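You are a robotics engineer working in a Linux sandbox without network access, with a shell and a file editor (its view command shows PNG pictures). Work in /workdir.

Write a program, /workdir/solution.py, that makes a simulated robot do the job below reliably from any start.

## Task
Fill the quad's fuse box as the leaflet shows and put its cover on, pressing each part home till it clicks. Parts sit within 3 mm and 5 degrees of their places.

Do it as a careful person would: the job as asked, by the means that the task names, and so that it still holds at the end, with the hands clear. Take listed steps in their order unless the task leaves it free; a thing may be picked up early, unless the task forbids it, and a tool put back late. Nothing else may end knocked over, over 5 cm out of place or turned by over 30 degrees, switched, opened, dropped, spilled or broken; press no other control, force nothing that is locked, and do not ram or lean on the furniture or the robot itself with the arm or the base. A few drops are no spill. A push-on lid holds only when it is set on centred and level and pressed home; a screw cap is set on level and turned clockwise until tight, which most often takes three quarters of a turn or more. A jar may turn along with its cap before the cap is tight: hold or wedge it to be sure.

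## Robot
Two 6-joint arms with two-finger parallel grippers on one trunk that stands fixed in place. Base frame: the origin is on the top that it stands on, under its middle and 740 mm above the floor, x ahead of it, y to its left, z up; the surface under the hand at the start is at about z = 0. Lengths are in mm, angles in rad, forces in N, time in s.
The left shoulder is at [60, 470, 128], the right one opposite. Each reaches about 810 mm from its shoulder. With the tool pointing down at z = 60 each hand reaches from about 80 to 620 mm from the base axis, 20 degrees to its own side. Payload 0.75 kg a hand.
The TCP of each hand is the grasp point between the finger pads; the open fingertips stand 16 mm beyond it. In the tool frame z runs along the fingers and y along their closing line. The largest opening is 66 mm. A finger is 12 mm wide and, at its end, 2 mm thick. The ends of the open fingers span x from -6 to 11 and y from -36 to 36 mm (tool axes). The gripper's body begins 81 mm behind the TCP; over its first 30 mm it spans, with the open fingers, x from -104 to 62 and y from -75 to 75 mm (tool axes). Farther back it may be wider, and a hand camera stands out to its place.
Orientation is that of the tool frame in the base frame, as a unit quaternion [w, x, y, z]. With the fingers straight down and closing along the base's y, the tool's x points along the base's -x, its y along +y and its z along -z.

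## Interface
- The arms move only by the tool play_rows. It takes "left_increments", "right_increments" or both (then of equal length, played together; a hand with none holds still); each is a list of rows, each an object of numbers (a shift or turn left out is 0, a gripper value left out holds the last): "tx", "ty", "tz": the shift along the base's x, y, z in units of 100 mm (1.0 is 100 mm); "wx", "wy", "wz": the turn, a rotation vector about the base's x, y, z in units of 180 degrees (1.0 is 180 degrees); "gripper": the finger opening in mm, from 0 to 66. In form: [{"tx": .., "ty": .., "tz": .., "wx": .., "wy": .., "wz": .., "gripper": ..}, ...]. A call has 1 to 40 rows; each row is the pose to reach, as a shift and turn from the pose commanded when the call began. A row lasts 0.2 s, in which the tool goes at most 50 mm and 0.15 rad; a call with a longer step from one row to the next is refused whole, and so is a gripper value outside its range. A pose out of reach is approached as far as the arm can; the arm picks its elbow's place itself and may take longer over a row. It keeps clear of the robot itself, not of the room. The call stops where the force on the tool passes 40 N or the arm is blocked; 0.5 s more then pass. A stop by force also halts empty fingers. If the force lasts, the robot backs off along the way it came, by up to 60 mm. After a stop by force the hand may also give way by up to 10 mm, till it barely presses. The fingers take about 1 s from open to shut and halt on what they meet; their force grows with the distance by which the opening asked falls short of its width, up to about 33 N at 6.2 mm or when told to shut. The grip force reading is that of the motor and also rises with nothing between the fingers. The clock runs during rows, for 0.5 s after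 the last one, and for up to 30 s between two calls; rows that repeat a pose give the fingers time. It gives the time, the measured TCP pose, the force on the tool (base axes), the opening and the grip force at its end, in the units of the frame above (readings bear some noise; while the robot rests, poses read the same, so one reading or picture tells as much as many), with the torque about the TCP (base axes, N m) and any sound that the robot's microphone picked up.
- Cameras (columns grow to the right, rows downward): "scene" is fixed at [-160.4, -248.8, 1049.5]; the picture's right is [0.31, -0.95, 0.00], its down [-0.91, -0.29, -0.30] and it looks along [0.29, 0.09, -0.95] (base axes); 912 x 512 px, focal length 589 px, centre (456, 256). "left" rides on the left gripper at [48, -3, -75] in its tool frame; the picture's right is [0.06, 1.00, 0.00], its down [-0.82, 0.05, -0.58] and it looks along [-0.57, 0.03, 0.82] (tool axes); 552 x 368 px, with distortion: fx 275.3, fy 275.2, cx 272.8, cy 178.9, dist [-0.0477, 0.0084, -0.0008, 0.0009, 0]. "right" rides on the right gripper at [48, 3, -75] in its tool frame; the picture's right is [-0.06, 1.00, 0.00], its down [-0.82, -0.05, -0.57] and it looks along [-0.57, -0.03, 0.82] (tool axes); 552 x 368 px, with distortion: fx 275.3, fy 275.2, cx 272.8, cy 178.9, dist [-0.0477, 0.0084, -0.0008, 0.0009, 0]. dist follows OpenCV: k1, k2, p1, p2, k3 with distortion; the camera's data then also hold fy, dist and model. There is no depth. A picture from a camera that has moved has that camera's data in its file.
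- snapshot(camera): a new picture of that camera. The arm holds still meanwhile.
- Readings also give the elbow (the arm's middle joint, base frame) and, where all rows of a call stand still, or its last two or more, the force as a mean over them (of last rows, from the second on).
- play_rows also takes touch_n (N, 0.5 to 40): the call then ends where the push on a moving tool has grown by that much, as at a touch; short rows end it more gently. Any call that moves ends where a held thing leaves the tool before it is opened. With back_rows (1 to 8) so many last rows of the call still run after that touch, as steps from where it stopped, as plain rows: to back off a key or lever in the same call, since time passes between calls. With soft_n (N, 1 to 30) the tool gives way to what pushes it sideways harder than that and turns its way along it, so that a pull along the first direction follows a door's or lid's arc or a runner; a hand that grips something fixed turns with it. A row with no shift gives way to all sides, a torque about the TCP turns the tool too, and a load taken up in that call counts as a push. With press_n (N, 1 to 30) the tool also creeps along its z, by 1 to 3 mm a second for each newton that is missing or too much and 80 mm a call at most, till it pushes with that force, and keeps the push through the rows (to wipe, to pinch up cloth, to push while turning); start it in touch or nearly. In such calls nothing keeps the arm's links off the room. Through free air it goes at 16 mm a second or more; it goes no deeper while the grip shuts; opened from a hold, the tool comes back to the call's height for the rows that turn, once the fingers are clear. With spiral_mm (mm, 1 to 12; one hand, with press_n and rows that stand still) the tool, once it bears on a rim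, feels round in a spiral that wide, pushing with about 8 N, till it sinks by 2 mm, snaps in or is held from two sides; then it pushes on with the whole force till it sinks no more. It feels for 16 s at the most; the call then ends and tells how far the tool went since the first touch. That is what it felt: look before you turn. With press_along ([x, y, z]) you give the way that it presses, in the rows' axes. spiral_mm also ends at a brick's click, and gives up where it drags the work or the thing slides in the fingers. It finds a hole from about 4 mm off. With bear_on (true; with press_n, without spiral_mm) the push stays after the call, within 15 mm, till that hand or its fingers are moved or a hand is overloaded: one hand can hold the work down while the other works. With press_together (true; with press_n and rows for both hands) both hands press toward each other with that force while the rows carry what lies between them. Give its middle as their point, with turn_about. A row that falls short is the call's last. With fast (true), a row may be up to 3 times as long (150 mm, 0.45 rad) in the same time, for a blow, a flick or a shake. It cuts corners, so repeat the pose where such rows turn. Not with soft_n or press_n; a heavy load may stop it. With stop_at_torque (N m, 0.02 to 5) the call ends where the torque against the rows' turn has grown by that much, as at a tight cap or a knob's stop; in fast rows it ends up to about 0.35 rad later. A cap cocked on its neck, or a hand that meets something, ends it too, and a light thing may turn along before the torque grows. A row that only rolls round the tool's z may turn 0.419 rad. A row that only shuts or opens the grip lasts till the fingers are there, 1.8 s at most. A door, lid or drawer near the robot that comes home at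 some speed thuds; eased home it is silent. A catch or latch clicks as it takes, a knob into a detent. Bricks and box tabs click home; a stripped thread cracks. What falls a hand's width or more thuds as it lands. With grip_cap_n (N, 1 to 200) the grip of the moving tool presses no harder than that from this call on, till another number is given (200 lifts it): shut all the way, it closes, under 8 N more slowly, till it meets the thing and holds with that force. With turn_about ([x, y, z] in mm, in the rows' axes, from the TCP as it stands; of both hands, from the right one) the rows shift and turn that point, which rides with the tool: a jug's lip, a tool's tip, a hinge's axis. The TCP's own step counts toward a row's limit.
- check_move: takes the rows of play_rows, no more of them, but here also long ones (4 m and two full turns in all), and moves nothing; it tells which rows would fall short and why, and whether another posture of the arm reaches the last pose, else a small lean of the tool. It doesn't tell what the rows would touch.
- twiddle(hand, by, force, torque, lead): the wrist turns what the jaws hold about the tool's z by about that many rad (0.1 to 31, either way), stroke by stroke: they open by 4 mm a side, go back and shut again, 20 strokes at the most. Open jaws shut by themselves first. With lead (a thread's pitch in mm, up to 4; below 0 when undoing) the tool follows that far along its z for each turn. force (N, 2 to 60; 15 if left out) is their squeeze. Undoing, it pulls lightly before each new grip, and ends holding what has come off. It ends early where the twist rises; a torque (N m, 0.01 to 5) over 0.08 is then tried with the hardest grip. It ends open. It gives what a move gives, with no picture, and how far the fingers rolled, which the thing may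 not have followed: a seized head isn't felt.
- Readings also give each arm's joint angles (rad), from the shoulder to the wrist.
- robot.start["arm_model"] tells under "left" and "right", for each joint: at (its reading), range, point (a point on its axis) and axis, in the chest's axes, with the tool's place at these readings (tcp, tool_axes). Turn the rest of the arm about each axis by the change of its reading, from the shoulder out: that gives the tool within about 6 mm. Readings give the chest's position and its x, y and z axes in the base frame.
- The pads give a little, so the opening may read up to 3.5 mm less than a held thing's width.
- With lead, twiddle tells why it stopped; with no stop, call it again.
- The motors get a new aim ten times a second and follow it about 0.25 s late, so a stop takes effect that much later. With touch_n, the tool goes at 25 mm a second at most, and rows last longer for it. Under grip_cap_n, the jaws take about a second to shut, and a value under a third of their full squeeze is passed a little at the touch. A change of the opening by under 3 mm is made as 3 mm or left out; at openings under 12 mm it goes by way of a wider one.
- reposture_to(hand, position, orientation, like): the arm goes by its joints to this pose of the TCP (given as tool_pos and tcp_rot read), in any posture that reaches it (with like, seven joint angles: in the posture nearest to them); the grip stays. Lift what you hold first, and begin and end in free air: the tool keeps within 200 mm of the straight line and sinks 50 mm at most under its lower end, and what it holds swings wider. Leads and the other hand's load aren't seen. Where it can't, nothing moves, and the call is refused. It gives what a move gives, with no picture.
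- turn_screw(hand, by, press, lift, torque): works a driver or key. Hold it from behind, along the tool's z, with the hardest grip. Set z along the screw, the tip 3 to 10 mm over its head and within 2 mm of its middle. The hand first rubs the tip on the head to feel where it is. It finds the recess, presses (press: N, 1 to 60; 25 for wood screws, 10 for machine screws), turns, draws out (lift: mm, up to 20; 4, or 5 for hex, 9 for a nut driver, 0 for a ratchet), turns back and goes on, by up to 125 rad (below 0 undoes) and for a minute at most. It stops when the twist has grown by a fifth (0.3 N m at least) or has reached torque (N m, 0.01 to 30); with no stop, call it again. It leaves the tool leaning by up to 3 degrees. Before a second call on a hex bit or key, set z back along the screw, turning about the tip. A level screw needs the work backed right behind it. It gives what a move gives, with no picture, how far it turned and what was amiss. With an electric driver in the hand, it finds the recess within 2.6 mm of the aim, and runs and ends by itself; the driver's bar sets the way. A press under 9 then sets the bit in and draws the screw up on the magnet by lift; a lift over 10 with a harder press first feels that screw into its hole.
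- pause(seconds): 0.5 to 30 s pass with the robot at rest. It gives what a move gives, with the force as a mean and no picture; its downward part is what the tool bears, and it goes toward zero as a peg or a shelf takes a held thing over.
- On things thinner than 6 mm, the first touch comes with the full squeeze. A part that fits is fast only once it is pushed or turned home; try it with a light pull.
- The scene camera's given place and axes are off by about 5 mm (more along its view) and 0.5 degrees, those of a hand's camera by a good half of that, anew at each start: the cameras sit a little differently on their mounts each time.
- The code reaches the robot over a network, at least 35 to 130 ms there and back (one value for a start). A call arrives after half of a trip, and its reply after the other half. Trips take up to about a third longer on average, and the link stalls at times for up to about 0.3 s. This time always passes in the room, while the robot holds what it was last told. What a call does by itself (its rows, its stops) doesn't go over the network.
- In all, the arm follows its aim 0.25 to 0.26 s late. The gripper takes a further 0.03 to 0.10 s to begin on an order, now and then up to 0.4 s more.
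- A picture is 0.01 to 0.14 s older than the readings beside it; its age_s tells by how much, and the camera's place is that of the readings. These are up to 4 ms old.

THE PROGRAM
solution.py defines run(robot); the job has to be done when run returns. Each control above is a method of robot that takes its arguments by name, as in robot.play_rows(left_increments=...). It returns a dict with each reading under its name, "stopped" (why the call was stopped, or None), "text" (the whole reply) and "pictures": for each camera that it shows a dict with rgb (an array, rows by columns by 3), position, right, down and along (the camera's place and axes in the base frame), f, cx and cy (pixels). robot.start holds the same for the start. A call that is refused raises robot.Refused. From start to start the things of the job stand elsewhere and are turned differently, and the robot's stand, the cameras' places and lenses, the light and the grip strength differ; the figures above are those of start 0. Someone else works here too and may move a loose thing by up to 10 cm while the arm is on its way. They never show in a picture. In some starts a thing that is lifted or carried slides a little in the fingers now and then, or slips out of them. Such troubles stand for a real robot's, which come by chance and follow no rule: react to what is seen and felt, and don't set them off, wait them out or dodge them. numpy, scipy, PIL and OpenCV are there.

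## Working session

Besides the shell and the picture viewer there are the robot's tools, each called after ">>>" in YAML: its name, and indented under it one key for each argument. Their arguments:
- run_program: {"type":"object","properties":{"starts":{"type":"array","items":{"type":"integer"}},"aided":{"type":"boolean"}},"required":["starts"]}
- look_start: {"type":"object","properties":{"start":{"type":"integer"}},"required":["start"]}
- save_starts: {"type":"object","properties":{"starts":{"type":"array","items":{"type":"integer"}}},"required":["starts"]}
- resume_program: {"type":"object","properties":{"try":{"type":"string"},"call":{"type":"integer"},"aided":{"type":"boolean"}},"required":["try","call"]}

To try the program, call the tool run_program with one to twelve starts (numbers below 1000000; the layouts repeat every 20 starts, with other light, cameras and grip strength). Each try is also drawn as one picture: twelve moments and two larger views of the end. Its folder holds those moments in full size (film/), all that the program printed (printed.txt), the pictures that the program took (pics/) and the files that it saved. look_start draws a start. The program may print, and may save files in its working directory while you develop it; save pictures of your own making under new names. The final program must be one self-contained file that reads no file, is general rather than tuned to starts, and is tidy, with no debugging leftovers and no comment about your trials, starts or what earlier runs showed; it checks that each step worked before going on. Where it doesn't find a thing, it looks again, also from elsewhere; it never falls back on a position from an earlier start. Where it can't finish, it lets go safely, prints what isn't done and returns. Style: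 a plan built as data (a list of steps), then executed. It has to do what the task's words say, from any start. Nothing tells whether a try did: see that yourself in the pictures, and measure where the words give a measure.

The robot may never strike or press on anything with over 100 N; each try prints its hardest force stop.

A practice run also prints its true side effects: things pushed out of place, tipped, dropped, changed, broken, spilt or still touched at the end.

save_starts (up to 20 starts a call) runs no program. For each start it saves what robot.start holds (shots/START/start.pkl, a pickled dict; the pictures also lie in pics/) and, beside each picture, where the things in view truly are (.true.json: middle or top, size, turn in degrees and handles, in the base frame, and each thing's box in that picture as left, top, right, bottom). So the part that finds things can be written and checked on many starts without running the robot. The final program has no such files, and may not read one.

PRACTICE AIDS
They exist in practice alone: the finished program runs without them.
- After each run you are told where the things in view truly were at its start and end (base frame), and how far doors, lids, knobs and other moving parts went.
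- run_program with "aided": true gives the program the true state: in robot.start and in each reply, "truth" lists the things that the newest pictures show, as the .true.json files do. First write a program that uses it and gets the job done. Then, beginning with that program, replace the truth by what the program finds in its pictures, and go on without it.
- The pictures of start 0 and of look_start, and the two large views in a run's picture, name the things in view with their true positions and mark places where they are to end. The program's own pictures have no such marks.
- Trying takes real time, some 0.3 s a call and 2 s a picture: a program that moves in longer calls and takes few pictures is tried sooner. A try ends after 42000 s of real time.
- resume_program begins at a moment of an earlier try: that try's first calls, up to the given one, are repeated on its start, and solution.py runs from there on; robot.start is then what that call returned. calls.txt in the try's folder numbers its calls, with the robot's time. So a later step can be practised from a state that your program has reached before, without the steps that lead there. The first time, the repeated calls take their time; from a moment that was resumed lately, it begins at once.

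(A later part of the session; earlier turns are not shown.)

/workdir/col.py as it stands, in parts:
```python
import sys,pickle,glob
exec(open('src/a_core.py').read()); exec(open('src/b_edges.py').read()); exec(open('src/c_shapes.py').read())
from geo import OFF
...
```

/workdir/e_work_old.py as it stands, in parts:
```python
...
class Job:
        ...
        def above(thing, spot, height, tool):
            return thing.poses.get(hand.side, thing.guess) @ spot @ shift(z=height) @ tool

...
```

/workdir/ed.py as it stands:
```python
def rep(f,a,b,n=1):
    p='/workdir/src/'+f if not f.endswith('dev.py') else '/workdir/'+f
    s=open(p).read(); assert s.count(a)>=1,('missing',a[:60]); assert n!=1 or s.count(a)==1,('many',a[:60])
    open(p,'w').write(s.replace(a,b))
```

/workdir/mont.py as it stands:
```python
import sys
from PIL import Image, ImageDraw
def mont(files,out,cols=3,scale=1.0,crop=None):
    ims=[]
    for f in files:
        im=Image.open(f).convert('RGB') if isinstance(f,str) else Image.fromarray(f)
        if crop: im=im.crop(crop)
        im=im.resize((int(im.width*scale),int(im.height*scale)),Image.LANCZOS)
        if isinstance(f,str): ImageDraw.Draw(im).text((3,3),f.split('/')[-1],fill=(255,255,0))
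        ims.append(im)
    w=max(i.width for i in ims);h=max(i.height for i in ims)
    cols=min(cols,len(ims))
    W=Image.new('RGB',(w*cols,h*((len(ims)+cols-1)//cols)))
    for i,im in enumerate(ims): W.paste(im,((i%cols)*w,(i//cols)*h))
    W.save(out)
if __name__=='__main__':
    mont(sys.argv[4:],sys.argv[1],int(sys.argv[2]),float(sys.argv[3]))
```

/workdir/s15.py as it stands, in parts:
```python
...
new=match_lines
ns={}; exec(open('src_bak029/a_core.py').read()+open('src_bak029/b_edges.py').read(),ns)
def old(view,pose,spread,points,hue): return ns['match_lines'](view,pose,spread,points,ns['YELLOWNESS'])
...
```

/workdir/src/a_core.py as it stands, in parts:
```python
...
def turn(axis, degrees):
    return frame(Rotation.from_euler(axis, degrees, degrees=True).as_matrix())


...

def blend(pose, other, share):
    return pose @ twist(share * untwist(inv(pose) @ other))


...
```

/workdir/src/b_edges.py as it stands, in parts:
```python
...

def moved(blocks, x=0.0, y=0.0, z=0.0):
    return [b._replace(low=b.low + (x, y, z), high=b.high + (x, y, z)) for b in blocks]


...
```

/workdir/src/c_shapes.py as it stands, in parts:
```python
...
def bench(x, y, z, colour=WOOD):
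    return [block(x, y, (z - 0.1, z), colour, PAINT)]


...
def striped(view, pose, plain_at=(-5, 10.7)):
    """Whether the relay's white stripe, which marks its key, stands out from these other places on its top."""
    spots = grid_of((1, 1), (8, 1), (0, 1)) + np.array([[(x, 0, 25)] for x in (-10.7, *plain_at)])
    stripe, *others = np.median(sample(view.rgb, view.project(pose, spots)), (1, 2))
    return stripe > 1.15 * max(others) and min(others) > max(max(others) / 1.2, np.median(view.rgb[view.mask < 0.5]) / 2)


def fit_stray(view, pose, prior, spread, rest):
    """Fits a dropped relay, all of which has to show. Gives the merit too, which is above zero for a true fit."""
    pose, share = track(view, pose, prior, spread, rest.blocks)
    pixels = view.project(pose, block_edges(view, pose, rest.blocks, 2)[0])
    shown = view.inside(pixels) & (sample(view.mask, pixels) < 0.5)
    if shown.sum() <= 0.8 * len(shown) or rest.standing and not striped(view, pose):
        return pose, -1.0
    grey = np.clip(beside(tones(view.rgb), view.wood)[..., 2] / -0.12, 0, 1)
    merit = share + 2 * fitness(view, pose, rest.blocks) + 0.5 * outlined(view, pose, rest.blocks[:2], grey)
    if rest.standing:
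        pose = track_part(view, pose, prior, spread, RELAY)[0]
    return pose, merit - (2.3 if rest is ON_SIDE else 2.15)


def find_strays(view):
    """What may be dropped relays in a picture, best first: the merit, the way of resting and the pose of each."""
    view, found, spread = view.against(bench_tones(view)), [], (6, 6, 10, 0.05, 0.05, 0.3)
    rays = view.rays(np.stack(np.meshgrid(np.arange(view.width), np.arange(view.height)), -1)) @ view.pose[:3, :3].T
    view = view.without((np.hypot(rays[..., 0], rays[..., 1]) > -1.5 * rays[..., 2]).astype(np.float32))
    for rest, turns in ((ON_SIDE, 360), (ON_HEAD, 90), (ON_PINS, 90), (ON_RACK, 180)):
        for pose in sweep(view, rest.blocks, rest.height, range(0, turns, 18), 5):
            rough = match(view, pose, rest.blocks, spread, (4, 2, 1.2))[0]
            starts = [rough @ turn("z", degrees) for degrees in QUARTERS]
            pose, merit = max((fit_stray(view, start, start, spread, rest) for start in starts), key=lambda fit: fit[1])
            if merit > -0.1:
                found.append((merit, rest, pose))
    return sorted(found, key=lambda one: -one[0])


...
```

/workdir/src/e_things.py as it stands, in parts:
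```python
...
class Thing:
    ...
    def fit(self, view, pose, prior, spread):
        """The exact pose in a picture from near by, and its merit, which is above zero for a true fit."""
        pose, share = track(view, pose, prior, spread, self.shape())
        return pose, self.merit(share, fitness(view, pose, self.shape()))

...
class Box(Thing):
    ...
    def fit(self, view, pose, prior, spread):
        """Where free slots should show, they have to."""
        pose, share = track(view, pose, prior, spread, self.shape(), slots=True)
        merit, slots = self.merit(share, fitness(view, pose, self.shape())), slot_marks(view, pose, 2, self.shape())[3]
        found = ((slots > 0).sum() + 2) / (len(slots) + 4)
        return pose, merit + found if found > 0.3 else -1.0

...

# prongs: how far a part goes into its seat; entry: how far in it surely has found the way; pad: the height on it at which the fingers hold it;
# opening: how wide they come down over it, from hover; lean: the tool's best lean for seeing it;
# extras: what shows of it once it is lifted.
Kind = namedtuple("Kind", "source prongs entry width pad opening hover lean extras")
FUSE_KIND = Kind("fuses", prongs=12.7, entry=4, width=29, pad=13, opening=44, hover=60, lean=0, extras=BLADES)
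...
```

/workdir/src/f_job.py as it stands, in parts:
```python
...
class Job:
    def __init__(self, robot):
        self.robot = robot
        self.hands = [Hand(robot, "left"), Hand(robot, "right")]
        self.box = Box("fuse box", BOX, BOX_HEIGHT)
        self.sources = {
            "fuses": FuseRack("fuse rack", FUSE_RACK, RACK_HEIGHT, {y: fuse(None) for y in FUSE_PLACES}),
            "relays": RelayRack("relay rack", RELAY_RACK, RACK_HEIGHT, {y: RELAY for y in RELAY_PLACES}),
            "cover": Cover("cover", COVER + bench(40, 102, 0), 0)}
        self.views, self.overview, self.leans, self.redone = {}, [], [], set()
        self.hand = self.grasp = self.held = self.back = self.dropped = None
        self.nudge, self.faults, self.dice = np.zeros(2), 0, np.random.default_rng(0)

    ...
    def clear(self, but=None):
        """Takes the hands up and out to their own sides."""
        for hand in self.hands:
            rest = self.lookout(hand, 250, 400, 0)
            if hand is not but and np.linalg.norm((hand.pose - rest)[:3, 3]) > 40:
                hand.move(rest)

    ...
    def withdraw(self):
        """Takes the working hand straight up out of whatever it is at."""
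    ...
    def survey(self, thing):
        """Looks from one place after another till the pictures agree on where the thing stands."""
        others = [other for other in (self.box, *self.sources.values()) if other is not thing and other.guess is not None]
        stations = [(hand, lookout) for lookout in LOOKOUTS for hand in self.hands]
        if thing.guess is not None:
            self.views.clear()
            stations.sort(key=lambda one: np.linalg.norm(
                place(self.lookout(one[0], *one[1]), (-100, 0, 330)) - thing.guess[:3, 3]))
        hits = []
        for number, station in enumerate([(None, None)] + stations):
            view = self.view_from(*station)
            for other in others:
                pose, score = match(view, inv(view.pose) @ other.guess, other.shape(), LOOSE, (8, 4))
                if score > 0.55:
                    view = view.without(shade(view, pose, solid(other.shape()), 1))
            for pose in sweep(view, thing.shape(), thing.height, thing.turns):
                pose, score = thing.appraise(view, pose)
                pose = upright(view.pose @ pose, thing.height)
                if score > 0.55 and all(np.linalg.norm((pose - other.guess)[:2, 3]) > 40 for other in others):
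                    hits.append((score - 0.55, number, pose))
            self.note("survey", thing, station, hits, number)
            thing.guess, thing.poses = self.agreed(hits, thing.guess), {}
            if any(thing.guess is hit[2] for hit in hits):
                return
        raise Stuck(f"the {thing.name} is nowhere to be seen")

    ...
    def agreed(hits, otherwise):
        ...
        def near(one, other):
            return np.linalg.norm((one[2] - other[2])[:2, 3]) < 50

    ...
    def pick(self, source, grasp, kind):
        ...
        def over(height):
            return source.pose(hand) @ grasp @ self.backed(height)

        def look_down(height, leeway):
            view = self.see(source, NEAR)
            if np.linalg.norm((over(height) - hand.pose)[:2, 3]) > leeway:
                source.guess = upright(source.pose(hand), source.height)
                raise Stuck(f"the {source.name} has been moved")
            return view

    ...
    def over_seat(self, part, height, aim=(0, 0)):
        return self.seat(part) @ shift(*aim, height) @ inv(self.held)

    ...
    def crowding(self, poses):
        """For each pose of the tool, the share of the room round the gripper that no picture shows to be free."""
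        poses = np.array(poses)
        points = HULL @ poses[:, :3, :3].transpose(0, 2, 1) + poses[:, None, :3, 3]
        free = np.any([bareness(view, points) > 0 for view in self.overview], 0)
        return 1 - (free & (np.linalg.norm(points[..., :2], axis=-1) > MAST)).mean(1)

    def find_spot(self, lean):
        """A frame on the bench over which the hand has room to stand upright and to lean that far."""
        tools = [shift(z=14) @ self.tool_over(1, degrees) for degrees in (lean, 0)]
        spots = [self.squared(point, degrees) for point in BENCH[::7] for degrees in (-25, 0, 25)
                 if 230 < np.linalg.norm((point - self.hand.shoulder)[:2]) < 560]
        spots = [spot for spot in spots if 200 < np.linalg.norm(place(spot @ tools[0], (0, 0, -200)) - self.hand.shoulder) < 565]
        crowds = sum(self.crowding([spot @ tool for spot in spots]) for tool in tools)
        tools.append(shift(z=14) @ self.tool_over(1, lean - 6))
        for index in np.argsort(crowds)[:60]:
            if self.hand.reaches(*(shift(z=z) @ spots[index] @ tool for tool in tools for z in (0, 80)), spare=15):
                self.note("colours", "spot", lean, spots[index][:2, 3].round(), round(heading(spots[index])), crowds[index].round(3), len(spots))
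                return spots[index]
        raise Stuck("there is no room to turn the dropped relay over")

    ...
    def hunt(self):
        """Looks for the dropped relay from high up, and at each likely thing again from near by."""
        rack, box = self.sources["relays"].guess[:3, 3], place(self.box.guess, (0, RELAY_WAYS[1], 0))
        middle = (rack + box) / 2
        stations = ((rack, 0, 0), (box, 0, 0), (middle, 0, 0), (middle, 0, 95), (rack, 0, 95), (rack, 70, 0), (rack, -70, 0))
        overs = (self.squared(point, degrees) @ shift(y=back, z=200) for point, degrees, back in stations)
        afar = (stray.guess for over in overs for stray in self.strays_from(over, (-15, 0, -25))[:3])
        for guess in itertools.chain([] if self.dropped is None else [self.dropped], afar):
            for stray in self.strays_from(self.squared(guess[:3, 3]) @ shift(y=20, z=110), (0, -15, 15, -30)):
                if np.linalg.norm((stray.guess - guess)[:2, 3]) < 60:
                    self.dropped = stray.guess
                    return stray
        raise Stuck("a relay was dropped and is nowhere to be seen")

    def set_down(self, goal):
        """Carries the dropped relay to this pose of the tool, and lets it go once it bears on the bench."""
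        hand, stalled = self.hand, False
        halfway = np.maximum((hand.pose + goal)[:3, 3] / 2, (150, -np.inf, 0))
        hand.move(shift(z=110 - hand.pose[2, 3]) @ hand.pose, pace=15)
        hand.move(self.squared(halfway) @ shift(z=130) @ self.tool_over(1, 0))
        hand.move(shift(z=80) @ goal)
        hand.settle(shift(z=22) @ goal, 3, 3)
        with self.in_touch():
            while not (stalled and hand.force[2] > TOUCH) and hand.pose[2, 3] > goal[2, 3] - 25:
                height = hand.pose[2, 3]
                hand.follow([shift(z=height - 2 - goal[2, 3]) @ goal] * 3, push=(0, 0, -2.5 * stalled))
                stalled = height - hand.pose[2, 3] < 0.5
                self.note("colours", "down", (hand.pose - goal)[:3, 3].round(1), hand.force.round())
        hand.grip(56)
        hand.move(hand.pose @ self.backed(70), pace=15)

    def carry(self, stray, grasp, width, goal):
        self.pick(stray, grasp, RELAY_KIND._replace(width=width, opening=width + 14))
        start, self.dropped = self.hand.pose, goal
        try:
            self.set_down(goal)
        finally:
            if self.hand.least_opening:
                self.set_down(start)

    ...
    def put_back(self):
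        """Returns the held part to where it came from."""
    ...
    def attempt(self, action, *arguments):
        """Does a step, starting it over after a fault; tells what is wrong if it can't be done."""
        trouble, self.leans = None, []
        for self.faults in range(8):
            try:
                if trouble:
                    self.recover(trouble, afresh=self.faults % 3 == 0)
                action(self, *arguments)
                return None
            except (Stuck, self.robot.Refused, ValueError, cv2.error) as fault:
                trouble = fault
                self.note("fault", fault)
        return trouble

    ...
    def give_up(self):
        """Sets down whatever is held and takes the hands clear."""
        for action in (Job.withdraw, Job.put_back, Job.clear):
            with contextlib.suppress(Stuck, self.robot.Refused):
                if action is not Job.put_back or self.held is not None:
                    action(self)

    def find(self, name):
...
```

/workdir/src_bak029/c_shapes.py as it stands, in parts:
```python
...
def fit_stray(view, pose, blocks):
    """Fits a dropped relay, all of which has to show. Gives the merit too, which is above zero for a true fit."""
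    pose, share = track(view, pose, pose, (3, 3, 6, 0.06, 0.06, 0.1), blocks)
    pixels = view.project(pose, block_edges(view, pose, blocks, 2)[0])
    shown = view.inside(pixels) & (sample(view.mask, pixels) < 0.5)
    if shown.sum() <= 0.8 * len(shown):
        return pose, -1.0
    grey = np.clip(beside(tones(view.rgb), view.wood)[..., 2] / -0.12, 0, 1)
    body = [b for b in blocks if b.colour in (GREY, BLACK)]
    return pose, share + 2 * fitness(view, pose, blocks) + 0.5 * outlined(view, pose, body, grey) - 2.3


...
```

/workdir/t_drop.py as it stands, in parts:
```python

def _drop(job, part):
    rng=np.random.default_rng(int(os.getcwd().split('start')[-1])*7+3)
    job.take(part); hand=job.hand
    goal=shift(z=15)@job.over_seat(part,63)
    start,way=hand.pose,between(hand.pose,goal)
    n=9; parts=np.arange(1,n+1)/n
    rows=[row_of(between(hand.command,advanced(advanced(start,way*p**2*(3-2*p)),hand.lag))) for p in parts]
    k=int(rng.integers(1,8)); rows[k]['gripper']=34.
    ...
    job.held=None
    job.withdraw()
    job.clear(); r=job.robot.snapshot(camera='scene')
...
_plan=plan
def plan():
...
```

```bash
cd /workdir && awk '$1>=358 && $1<=575' runs/033_start1065/notes.txt | grep -v 'colours down\| sink ' | cut -c1-150 | head -50
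```

```text
358 feel lamps relay s 0.85 [-0.1 2.4 -0.3 -0.3 0.3 0.1] 26.8
358 lifted [ -26.8 -166.5] h 41.4 [1.7 1.6 0.9] [ 0. 0. -2.]
359 fault it slipped out of the fingers
372 SHORT an: row 4 (row 4: joint 5 at its end (1 is at the shoulder); short by 28.0 mm and 0.035 rad)
378 colours spot -38 [ 297. -165.] 142 0.101 666
381 colours spot 52 [407. -66.] 114 0.072 819
385 strays [ 172. -313. 297.] [('S', 181, -256, 0, 34, 4), ('S', 182, -245, -28, 33, 5), ('H', 184, -249, -30, 34, 7)] []
389 strays [ 140. -315. 196.] [('S', 181, -249, -4, 34, 6), ('S', 179, -244, -9, 36, 8)] []
389 colours options [ 3.3 3.7 3.5 3.7 3.6 4.1 4.3 4.5 4.1 5.7 4.8 4.3 7.9 8.3 7.4 10.2]
394 see dropped relay m 0.70 w 4 sl 0/0 [-6.6 -4.8 2.9 0. -0.6 -0.4]
397 see dropped relay m 0.65 w 4 sl 0/0 [ 1.3 1.7 -0.7 -0.6 -0.9 0.3]
399 see dropped relay m 0.65 w 4 sl 0/0 [ 0.7 0. -1.4 -1.8 -0.5 0.3]
426 strays [ 244. -221. 198.] [('S', 301, -168, -9, 143, 8)] []
429 see dropped relay m 0.13 w 4 sl 0/0 [ 1.1 0. 3.2 -1.1 -0.3 -0.4]
432 see dropped relay m 0.09 w 4 sl 0/0 [ 1. -1.4 -0.7 2. -0.3 -0.6]
434 see dropped relay m 0.47 w 4 sl 0/0 [ 1.6 -2.3 7.5 1.6 0.2 0.6]
457 strays [ 348. -117. 198.] [('P', 389, -77, 7, -150, 3), ('S', 387, -78, 7, -60, 2), ('S', 387, -79, 9, -60, 3), ('H', 388, -75, -2, -149, 0)] []
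457 colours options [3.2 3.2 2.8 4.6 5.9 6.4 6.3 7. 2.7 3.3 2.6 4.7 2.3 2.1 2.6 2.6]
462 see dropped relay m 1.03 w 4 sl 0/0 [-2.1 0.9 0.8 0. 1.9 0.3]
465 see dropped relay m 1.05 w 4 sl 0/0 [-1. -1. -0.4 1.1 0.6 -0.1]
467 see dropped relay m -1.00 w 4 sl 0/0 [ 0.5 -0.3 -0.2 1.8 -2. 0.4]
467 see dropped relay m -1.00 w 18 sl 0/0 [ 0.7 -0.3 -0.4 2. -2.5 0.7]
467 fault the dropped relay isn't where it was seen
475 colours spot -38 [ 297. -165.] 142 0.101 666
479 colours spot 52 [407. -66.] 114 0.072 819
483 strays [ 339. -127. 198.] [('P', 389, -77, 5, -150, 3), ('S', 388, -78, 5, -60, 2), ('S', 384, -80, 22, -147, 14), ('R', 389, -77, 5, -150, 3)] []
483 colours options [2.6 3.7 3.3 4.9 7.6 6.5 6.9 7.4 3.4 3.5 2.7 4.5 1.9 2.4 2.6 3.2]
488 see dropped relay m 1.08 w 4 sl 0/0 [-0.6 1.3 2. -0.7 -0.4 0.2]
491 see dropped relay m 0.85 w 4 sl 0/0 [ 0.1 -1.6 0.4 0.5 -2.1 0.1]
493 see dropped relay m 0.89 w 4 sl 0/0 [-1. -1.3 0.1 -0.5 -1.1 0. ]
520 strays [ 357. -118. 197.] [('P', 416, -73, 4, -31, 3), ('S', 413, -74, 12, -118, 8), ('S', 413, -76, 18, -31, 9)] []
524 see fuse box m 2.59 w 4 sl 4/4 [ 2. -0.7 0.4 -0.2 -0.2 -0.2]
527 see dropped relay m 0.98 w 4 sl 0/0 [-3.1 2.4 0.6 -0.8 0.4 0.5]
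530 see dropped relay m 0.98 w 4 sl 0/0 [-0.3 1.5 0.8 0.2 -0.3 -0.3]
532 see dropped relay m 1.04 w 4 sl 0/0 [-0.6 1.8 0.2 -0.1 -0.1 0.2]
538 feel lamps relay s 0.89 [ 0.1 -0.2 1.8 -0.4 -0.2 0.1] 27.1
538 lifted [181.6 111.1] h 52.1 [ 0.4 -0.4 -30.7] [-0. -1. -3.]
542 feel lamps relay s 0.80 S [-0. -0.2 2. 0.3 0. 0.3] 27.1
542 see fuse box m 2.63 w 2.5 sl 4/4 [ 0.2 0.7 2.1 -0.2 -0.4 0. ]
542 hover [ 0.1 -1.6] h 60.0 [0.3 0.4 0.1] [-2. -3. -1.]
544 feel lamps relay s 0.81 S [-0. -0.2 2. 0.3 0.1 0.2] 27.1
544 see fuse box m 2.57 w 2.5 sl 3/3 [ 0.3 0.9 -0.2 -0. 0. 0. ]
544 hover [-0.1 -1.6] h 45.9 [0.1 0.2 0. ] [0. 0. 1.]
546 feel lamps relay s 0.78 S [-0.2 -0.1 2. 0.4 0.3 0.2] 27.1
546 see fuse box m 2.44 w 1 sl 1/1 [-0.1 1.2 0.3 0.1 -0. 0.1]
546 hover [-0.7 -1.5] h 24.2 [ 0.2 0.2 -0.2] [ 0. -0. 1.]
548 feel lamps relay s 0.72 S [-0.2 -0.2 2. 0.3 0.3 0.2] 27.1
548 see fuse box m 2.30 w 1 sl 0/0 [-0.1 0.9 -0. 0.1 -0. -0. ]
548 hover [-0.2 -1. ] h 16.1 [ 0.1 0.1 -0. ] [ 1. -0. 2.]
561 feel lamps relay s 0.69 S [-0.1 -0.2 2.2 0.2 0.3 0.2] 27.1
```

```bash
cd /workdir && python mont.py v/a.png 3 0.8 runs/033_start1065/d429_see.jpg runs/033_start1065/d432_see.jpg runs/033_start1065/d467_see.jpg runs/033_start1065/d465_see.jpg runs/033_start1065/d493_see.jpg runs/033_start1065/d426_strays.jpg
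```

```text
(no output)
```

View /workdir/v/a.png

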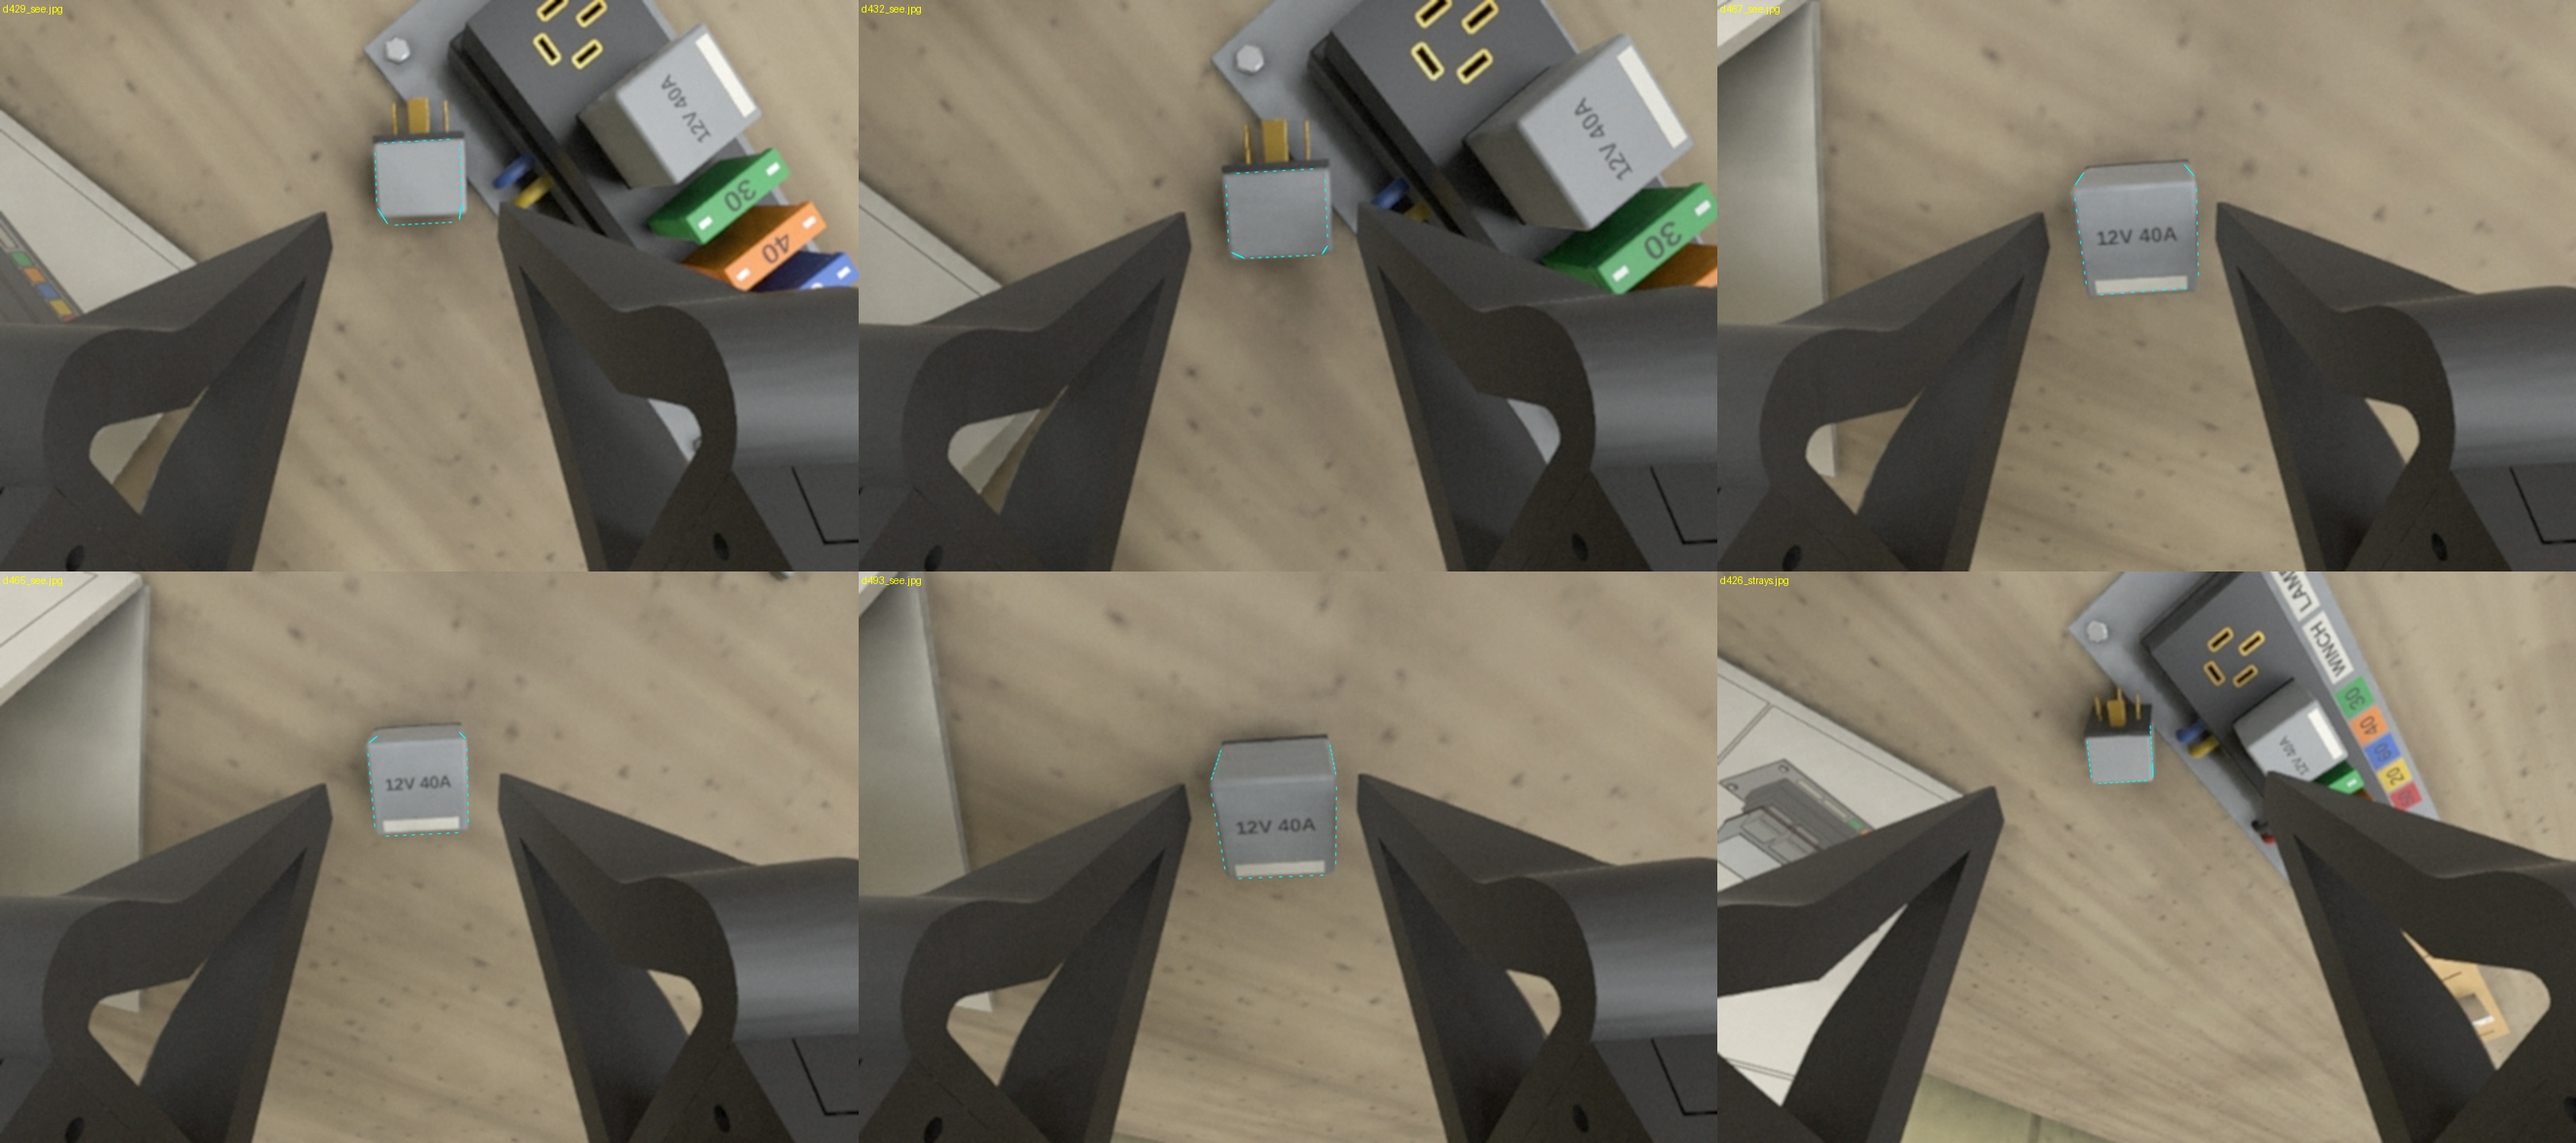

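```bash
cd /workdir && cat > /tmp/e.py <<'EOF'
from ed import rep
rep('c_shapes.py', """    if shown.sum() <= 0.8 * len(shown) or rest.standing and not striped(view, pose):
""", """    if shown.sum() <= 0.8 * len(shown):
""")
rep('c_shapes.py', """            pose, merit = max((fit_stray(view, start, start, spread, rest) for start in starts), key=lambda fit: fit[1])
            if merit > -0.1:
                found.append((merit, rest, pose))
""", """            fits = [fit_stray(view, start, start, spread, rest) for start in starts]
            fits = [(merit, rest, fine) for fine, merit in fits if merit > -0.1 and (not rest.standing or striped(view, fine))]
            found += sorted(fits, key=lambda one: one[0])[-1:]
""")
rep('f_job.py', """        self.views, self.overview, self.leans, self.redone = {}, [], [], set()
""", """        self.views, self.overview, self.leans, self.misses, self.redone = {}, [], [], [], set()
""")
rep('f_job.py', '''        """Looks for the dropped relay from high up, and at each likely thing again from near by."""
''', '''        """Looks for the dropped relay from high up, and at each likely thing again from near by.

        What the fingers have failed to get twice may be something else, and is passed over.
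        """
''')
rep('f_job.py', """                if np.linalg.norm((stray.guess - guess)[:2, 3]) < 60:
                    self.dropped = stray.guess
                    return stray
""", """                misses = sum(apart(stray.guess, miss) < 20 for miss in self.misses)
                if apart(stray.guess, guess) < 60 and misses < 2:
                    self.dropped, self.misses = stray.guess, self.misses + [stray.guess]
                    return stray
        self.misses = []
""")
rep('f_job.py', """        start, self.dropped = self.hand.pose, goal
""", """        start, self.dropped, self.misses = self.hand.pose, goal, []
""")
rep('a_core.py', """def blend(pose, other, share):""", '''def apart(pose, other):
    """The distance between two frames, seen from above."""
    return np.linalg.norm((pose - other)[:2, 3])


def blend(pose, other, share):''')
rep('f_job.py', "all(np.linalg.norm((pose - other.guess)[:2, 3]) > 40 for other in others)", "all(apart(pose, other.guess) > 40 for other in others)")
rep('f_job.py', "return np.linalg.norm((one[2] - other[2])[:2, 3]) < 50", "return apart(one[2], other[2]) < 50")
rep('f_job.py', "if np.linalg.norm((over(height) - hand.pose)[:2, 3]) > leeway:", "if apart(over(height), hand.pose) > leeway:")
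rep('f_job.py', """        crowds = sum(self.crowding([spot @ tool for spot in spots]) for tool in tools)
""", """        turned = [turn("z", degrees) @ tools[1] for degrees in (-90, 90)]
        crowds = sum(weight * self.crowding([spot @ tool for spot in spots])
                     for weight, tool in zip((1, 1, 0.4, 0.4), tools + turned))
""")
rep('f_job.py', '''        """Sets down whatever is held and takes the hands clear."""
        for action in (Job.withdraw, Job.put_back, Job.clear):
            with contextlib.suppress(Stuck, self.robot.Refused):
                if action is not Job.put_back or self.held is not None:
                    action(self)
''', '''        """Puts back what is held, or else sets it down where it came from, and takes the hands clear."""
        with contextlib.suppress(*self.troubles):
            self.withdraw()
            if self.held is not None:
                self.put_back()
        with contextlib.suppress(*self.troubles):
            if self.held is not None and self.hand.least_opening:
                self.set_down(self.over_seat(self.back, self.back.kind.prongs))
        with contextlib.suppress(*self.troubles):
            self.clear()
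''')
rep('f_job.py', """            except (Stuck, self.robot.Refused, ValueError, cv2.error) as fault:
""", """            except self.troubles as fault:
""")
rep('f_job.py', """        self.robot = robot
        self.hands""", """        self.robot, self.troubles = robot, (Stuck, robot.Refused, ValueError, LookupError, cv2.error)
        self.hands""")
rep('f_job.py', "for self.faults in range(8):", "for self.faults in range(9):")
rep('f_job.py', '''"""Carries the dropped relay to this pose of the tool, and lets it go once it bears on the bench."""''', '''"""Carries what is held to this pose of the tool, and lets it go once it bears on something."""''')
rep('b_edges.py', """def moved(blocks, x=0.0, y=0.0, z=0.0):
    return [b._replace(low=b.low + (x, y, z), high=b.high + (x, y, z)) for b in blocks]
""", """def moved(blocks, y):
    return [b._replace(low=b.low + (0, y, 0), high=b.high + (0, y, 0)) for b in blocks]
""")
rep('e_things.py', """# prongs: how far a part goes into its seat; entry: how far in it surely has found the way; pad: the height on it at which the fingers hold it;
# opening: how wide they come down over it, from hover; lean: the tool's best lean for seeing it;
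# extras: what shows of it once it is lifted.
""", """# prongs: how far a part goes into its seat; entry: how far in it surely has found the way;
# pad: the height on it at which the fingers hold it; opening: how wide they come down over it, from hover;
# lean: the tool's best lean for seeing it; extras: what shows of it once it is lifted.
""")
EOF
PYTHONPATH=. python /tmp/e.py && grep -n 'moved(' src/*.py | cut -c1-140; cat dbg.py | head -30; sh build.sh t_drop.py; python -m pyflakes solution.py 2>&1 | head
```

```text
src/b_edges.py:17:def moved(blocks, y):
src/e_things.py:20:        return self.blocks + [b for y, body in (parts or self.parts).items() for b in moved(body, y=y)]
src/f_job.py:254:                blocks = [b for y, body in nearer.items() for b in moved(body, y=y)]


import pickle, os
np.set_printoptions(precision=2,suppress=True,linewidth=220)
class Rec:
    def __init__(s,robot): s.r=robot; s.start=robot.start; s.Refused=robot.Refused; s.log=[]; s.f=open('log.tmp','wb')
    def __getattr__(s,n):
        def f(**k):
            r=getattr(s.r,n)(**k); s.log.append(n); pickle.dump((n,k,r),s.f); return r
        return f
    def save(s):
        s.f.close(); f=open('log.tmp','rb'); pickle.dump((s.start,[pickle.load(f) for _ in s.log]),open('log.pkl','wb')); os.remove('log.tmp')
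def draw(view,items,name,s=2):
    im=cv2.resize((255*(view.rgb/255.)**.75).astype(np.uint8),None,fx=s,fy=s,interpolation=cv2.INTER_CUBIC)
    for k,(pose,blocks) in enumerate(items):
        edges=block_edges(view,pose,blocks,2.5) if isinstance(blocks,list) else blocks
        here,al,n,_=edge_frames(view,pose,*edges)
        for p,a in zip(here,al):
            if abs(p).max()<2000: cv2.line(im,tuple((((p-a*1.+.5)*s-.5)*16).astype(int).tolist()),tuple((((p+a*1.+.5)*s-.5)*16).astype(int).tolist()),[(0,255,255),(255,0,255),(255,255,255)][k%3],1,cv2.LINE_AA,4)
    if name: cv2.imwrite(name+".jpg",im[...,::-1])
    return im
def pd(T):
    u=untwist(T); return np.r_[u[:3],np.degrees(u[3:])]
python3.13: No module named pyflakes
```

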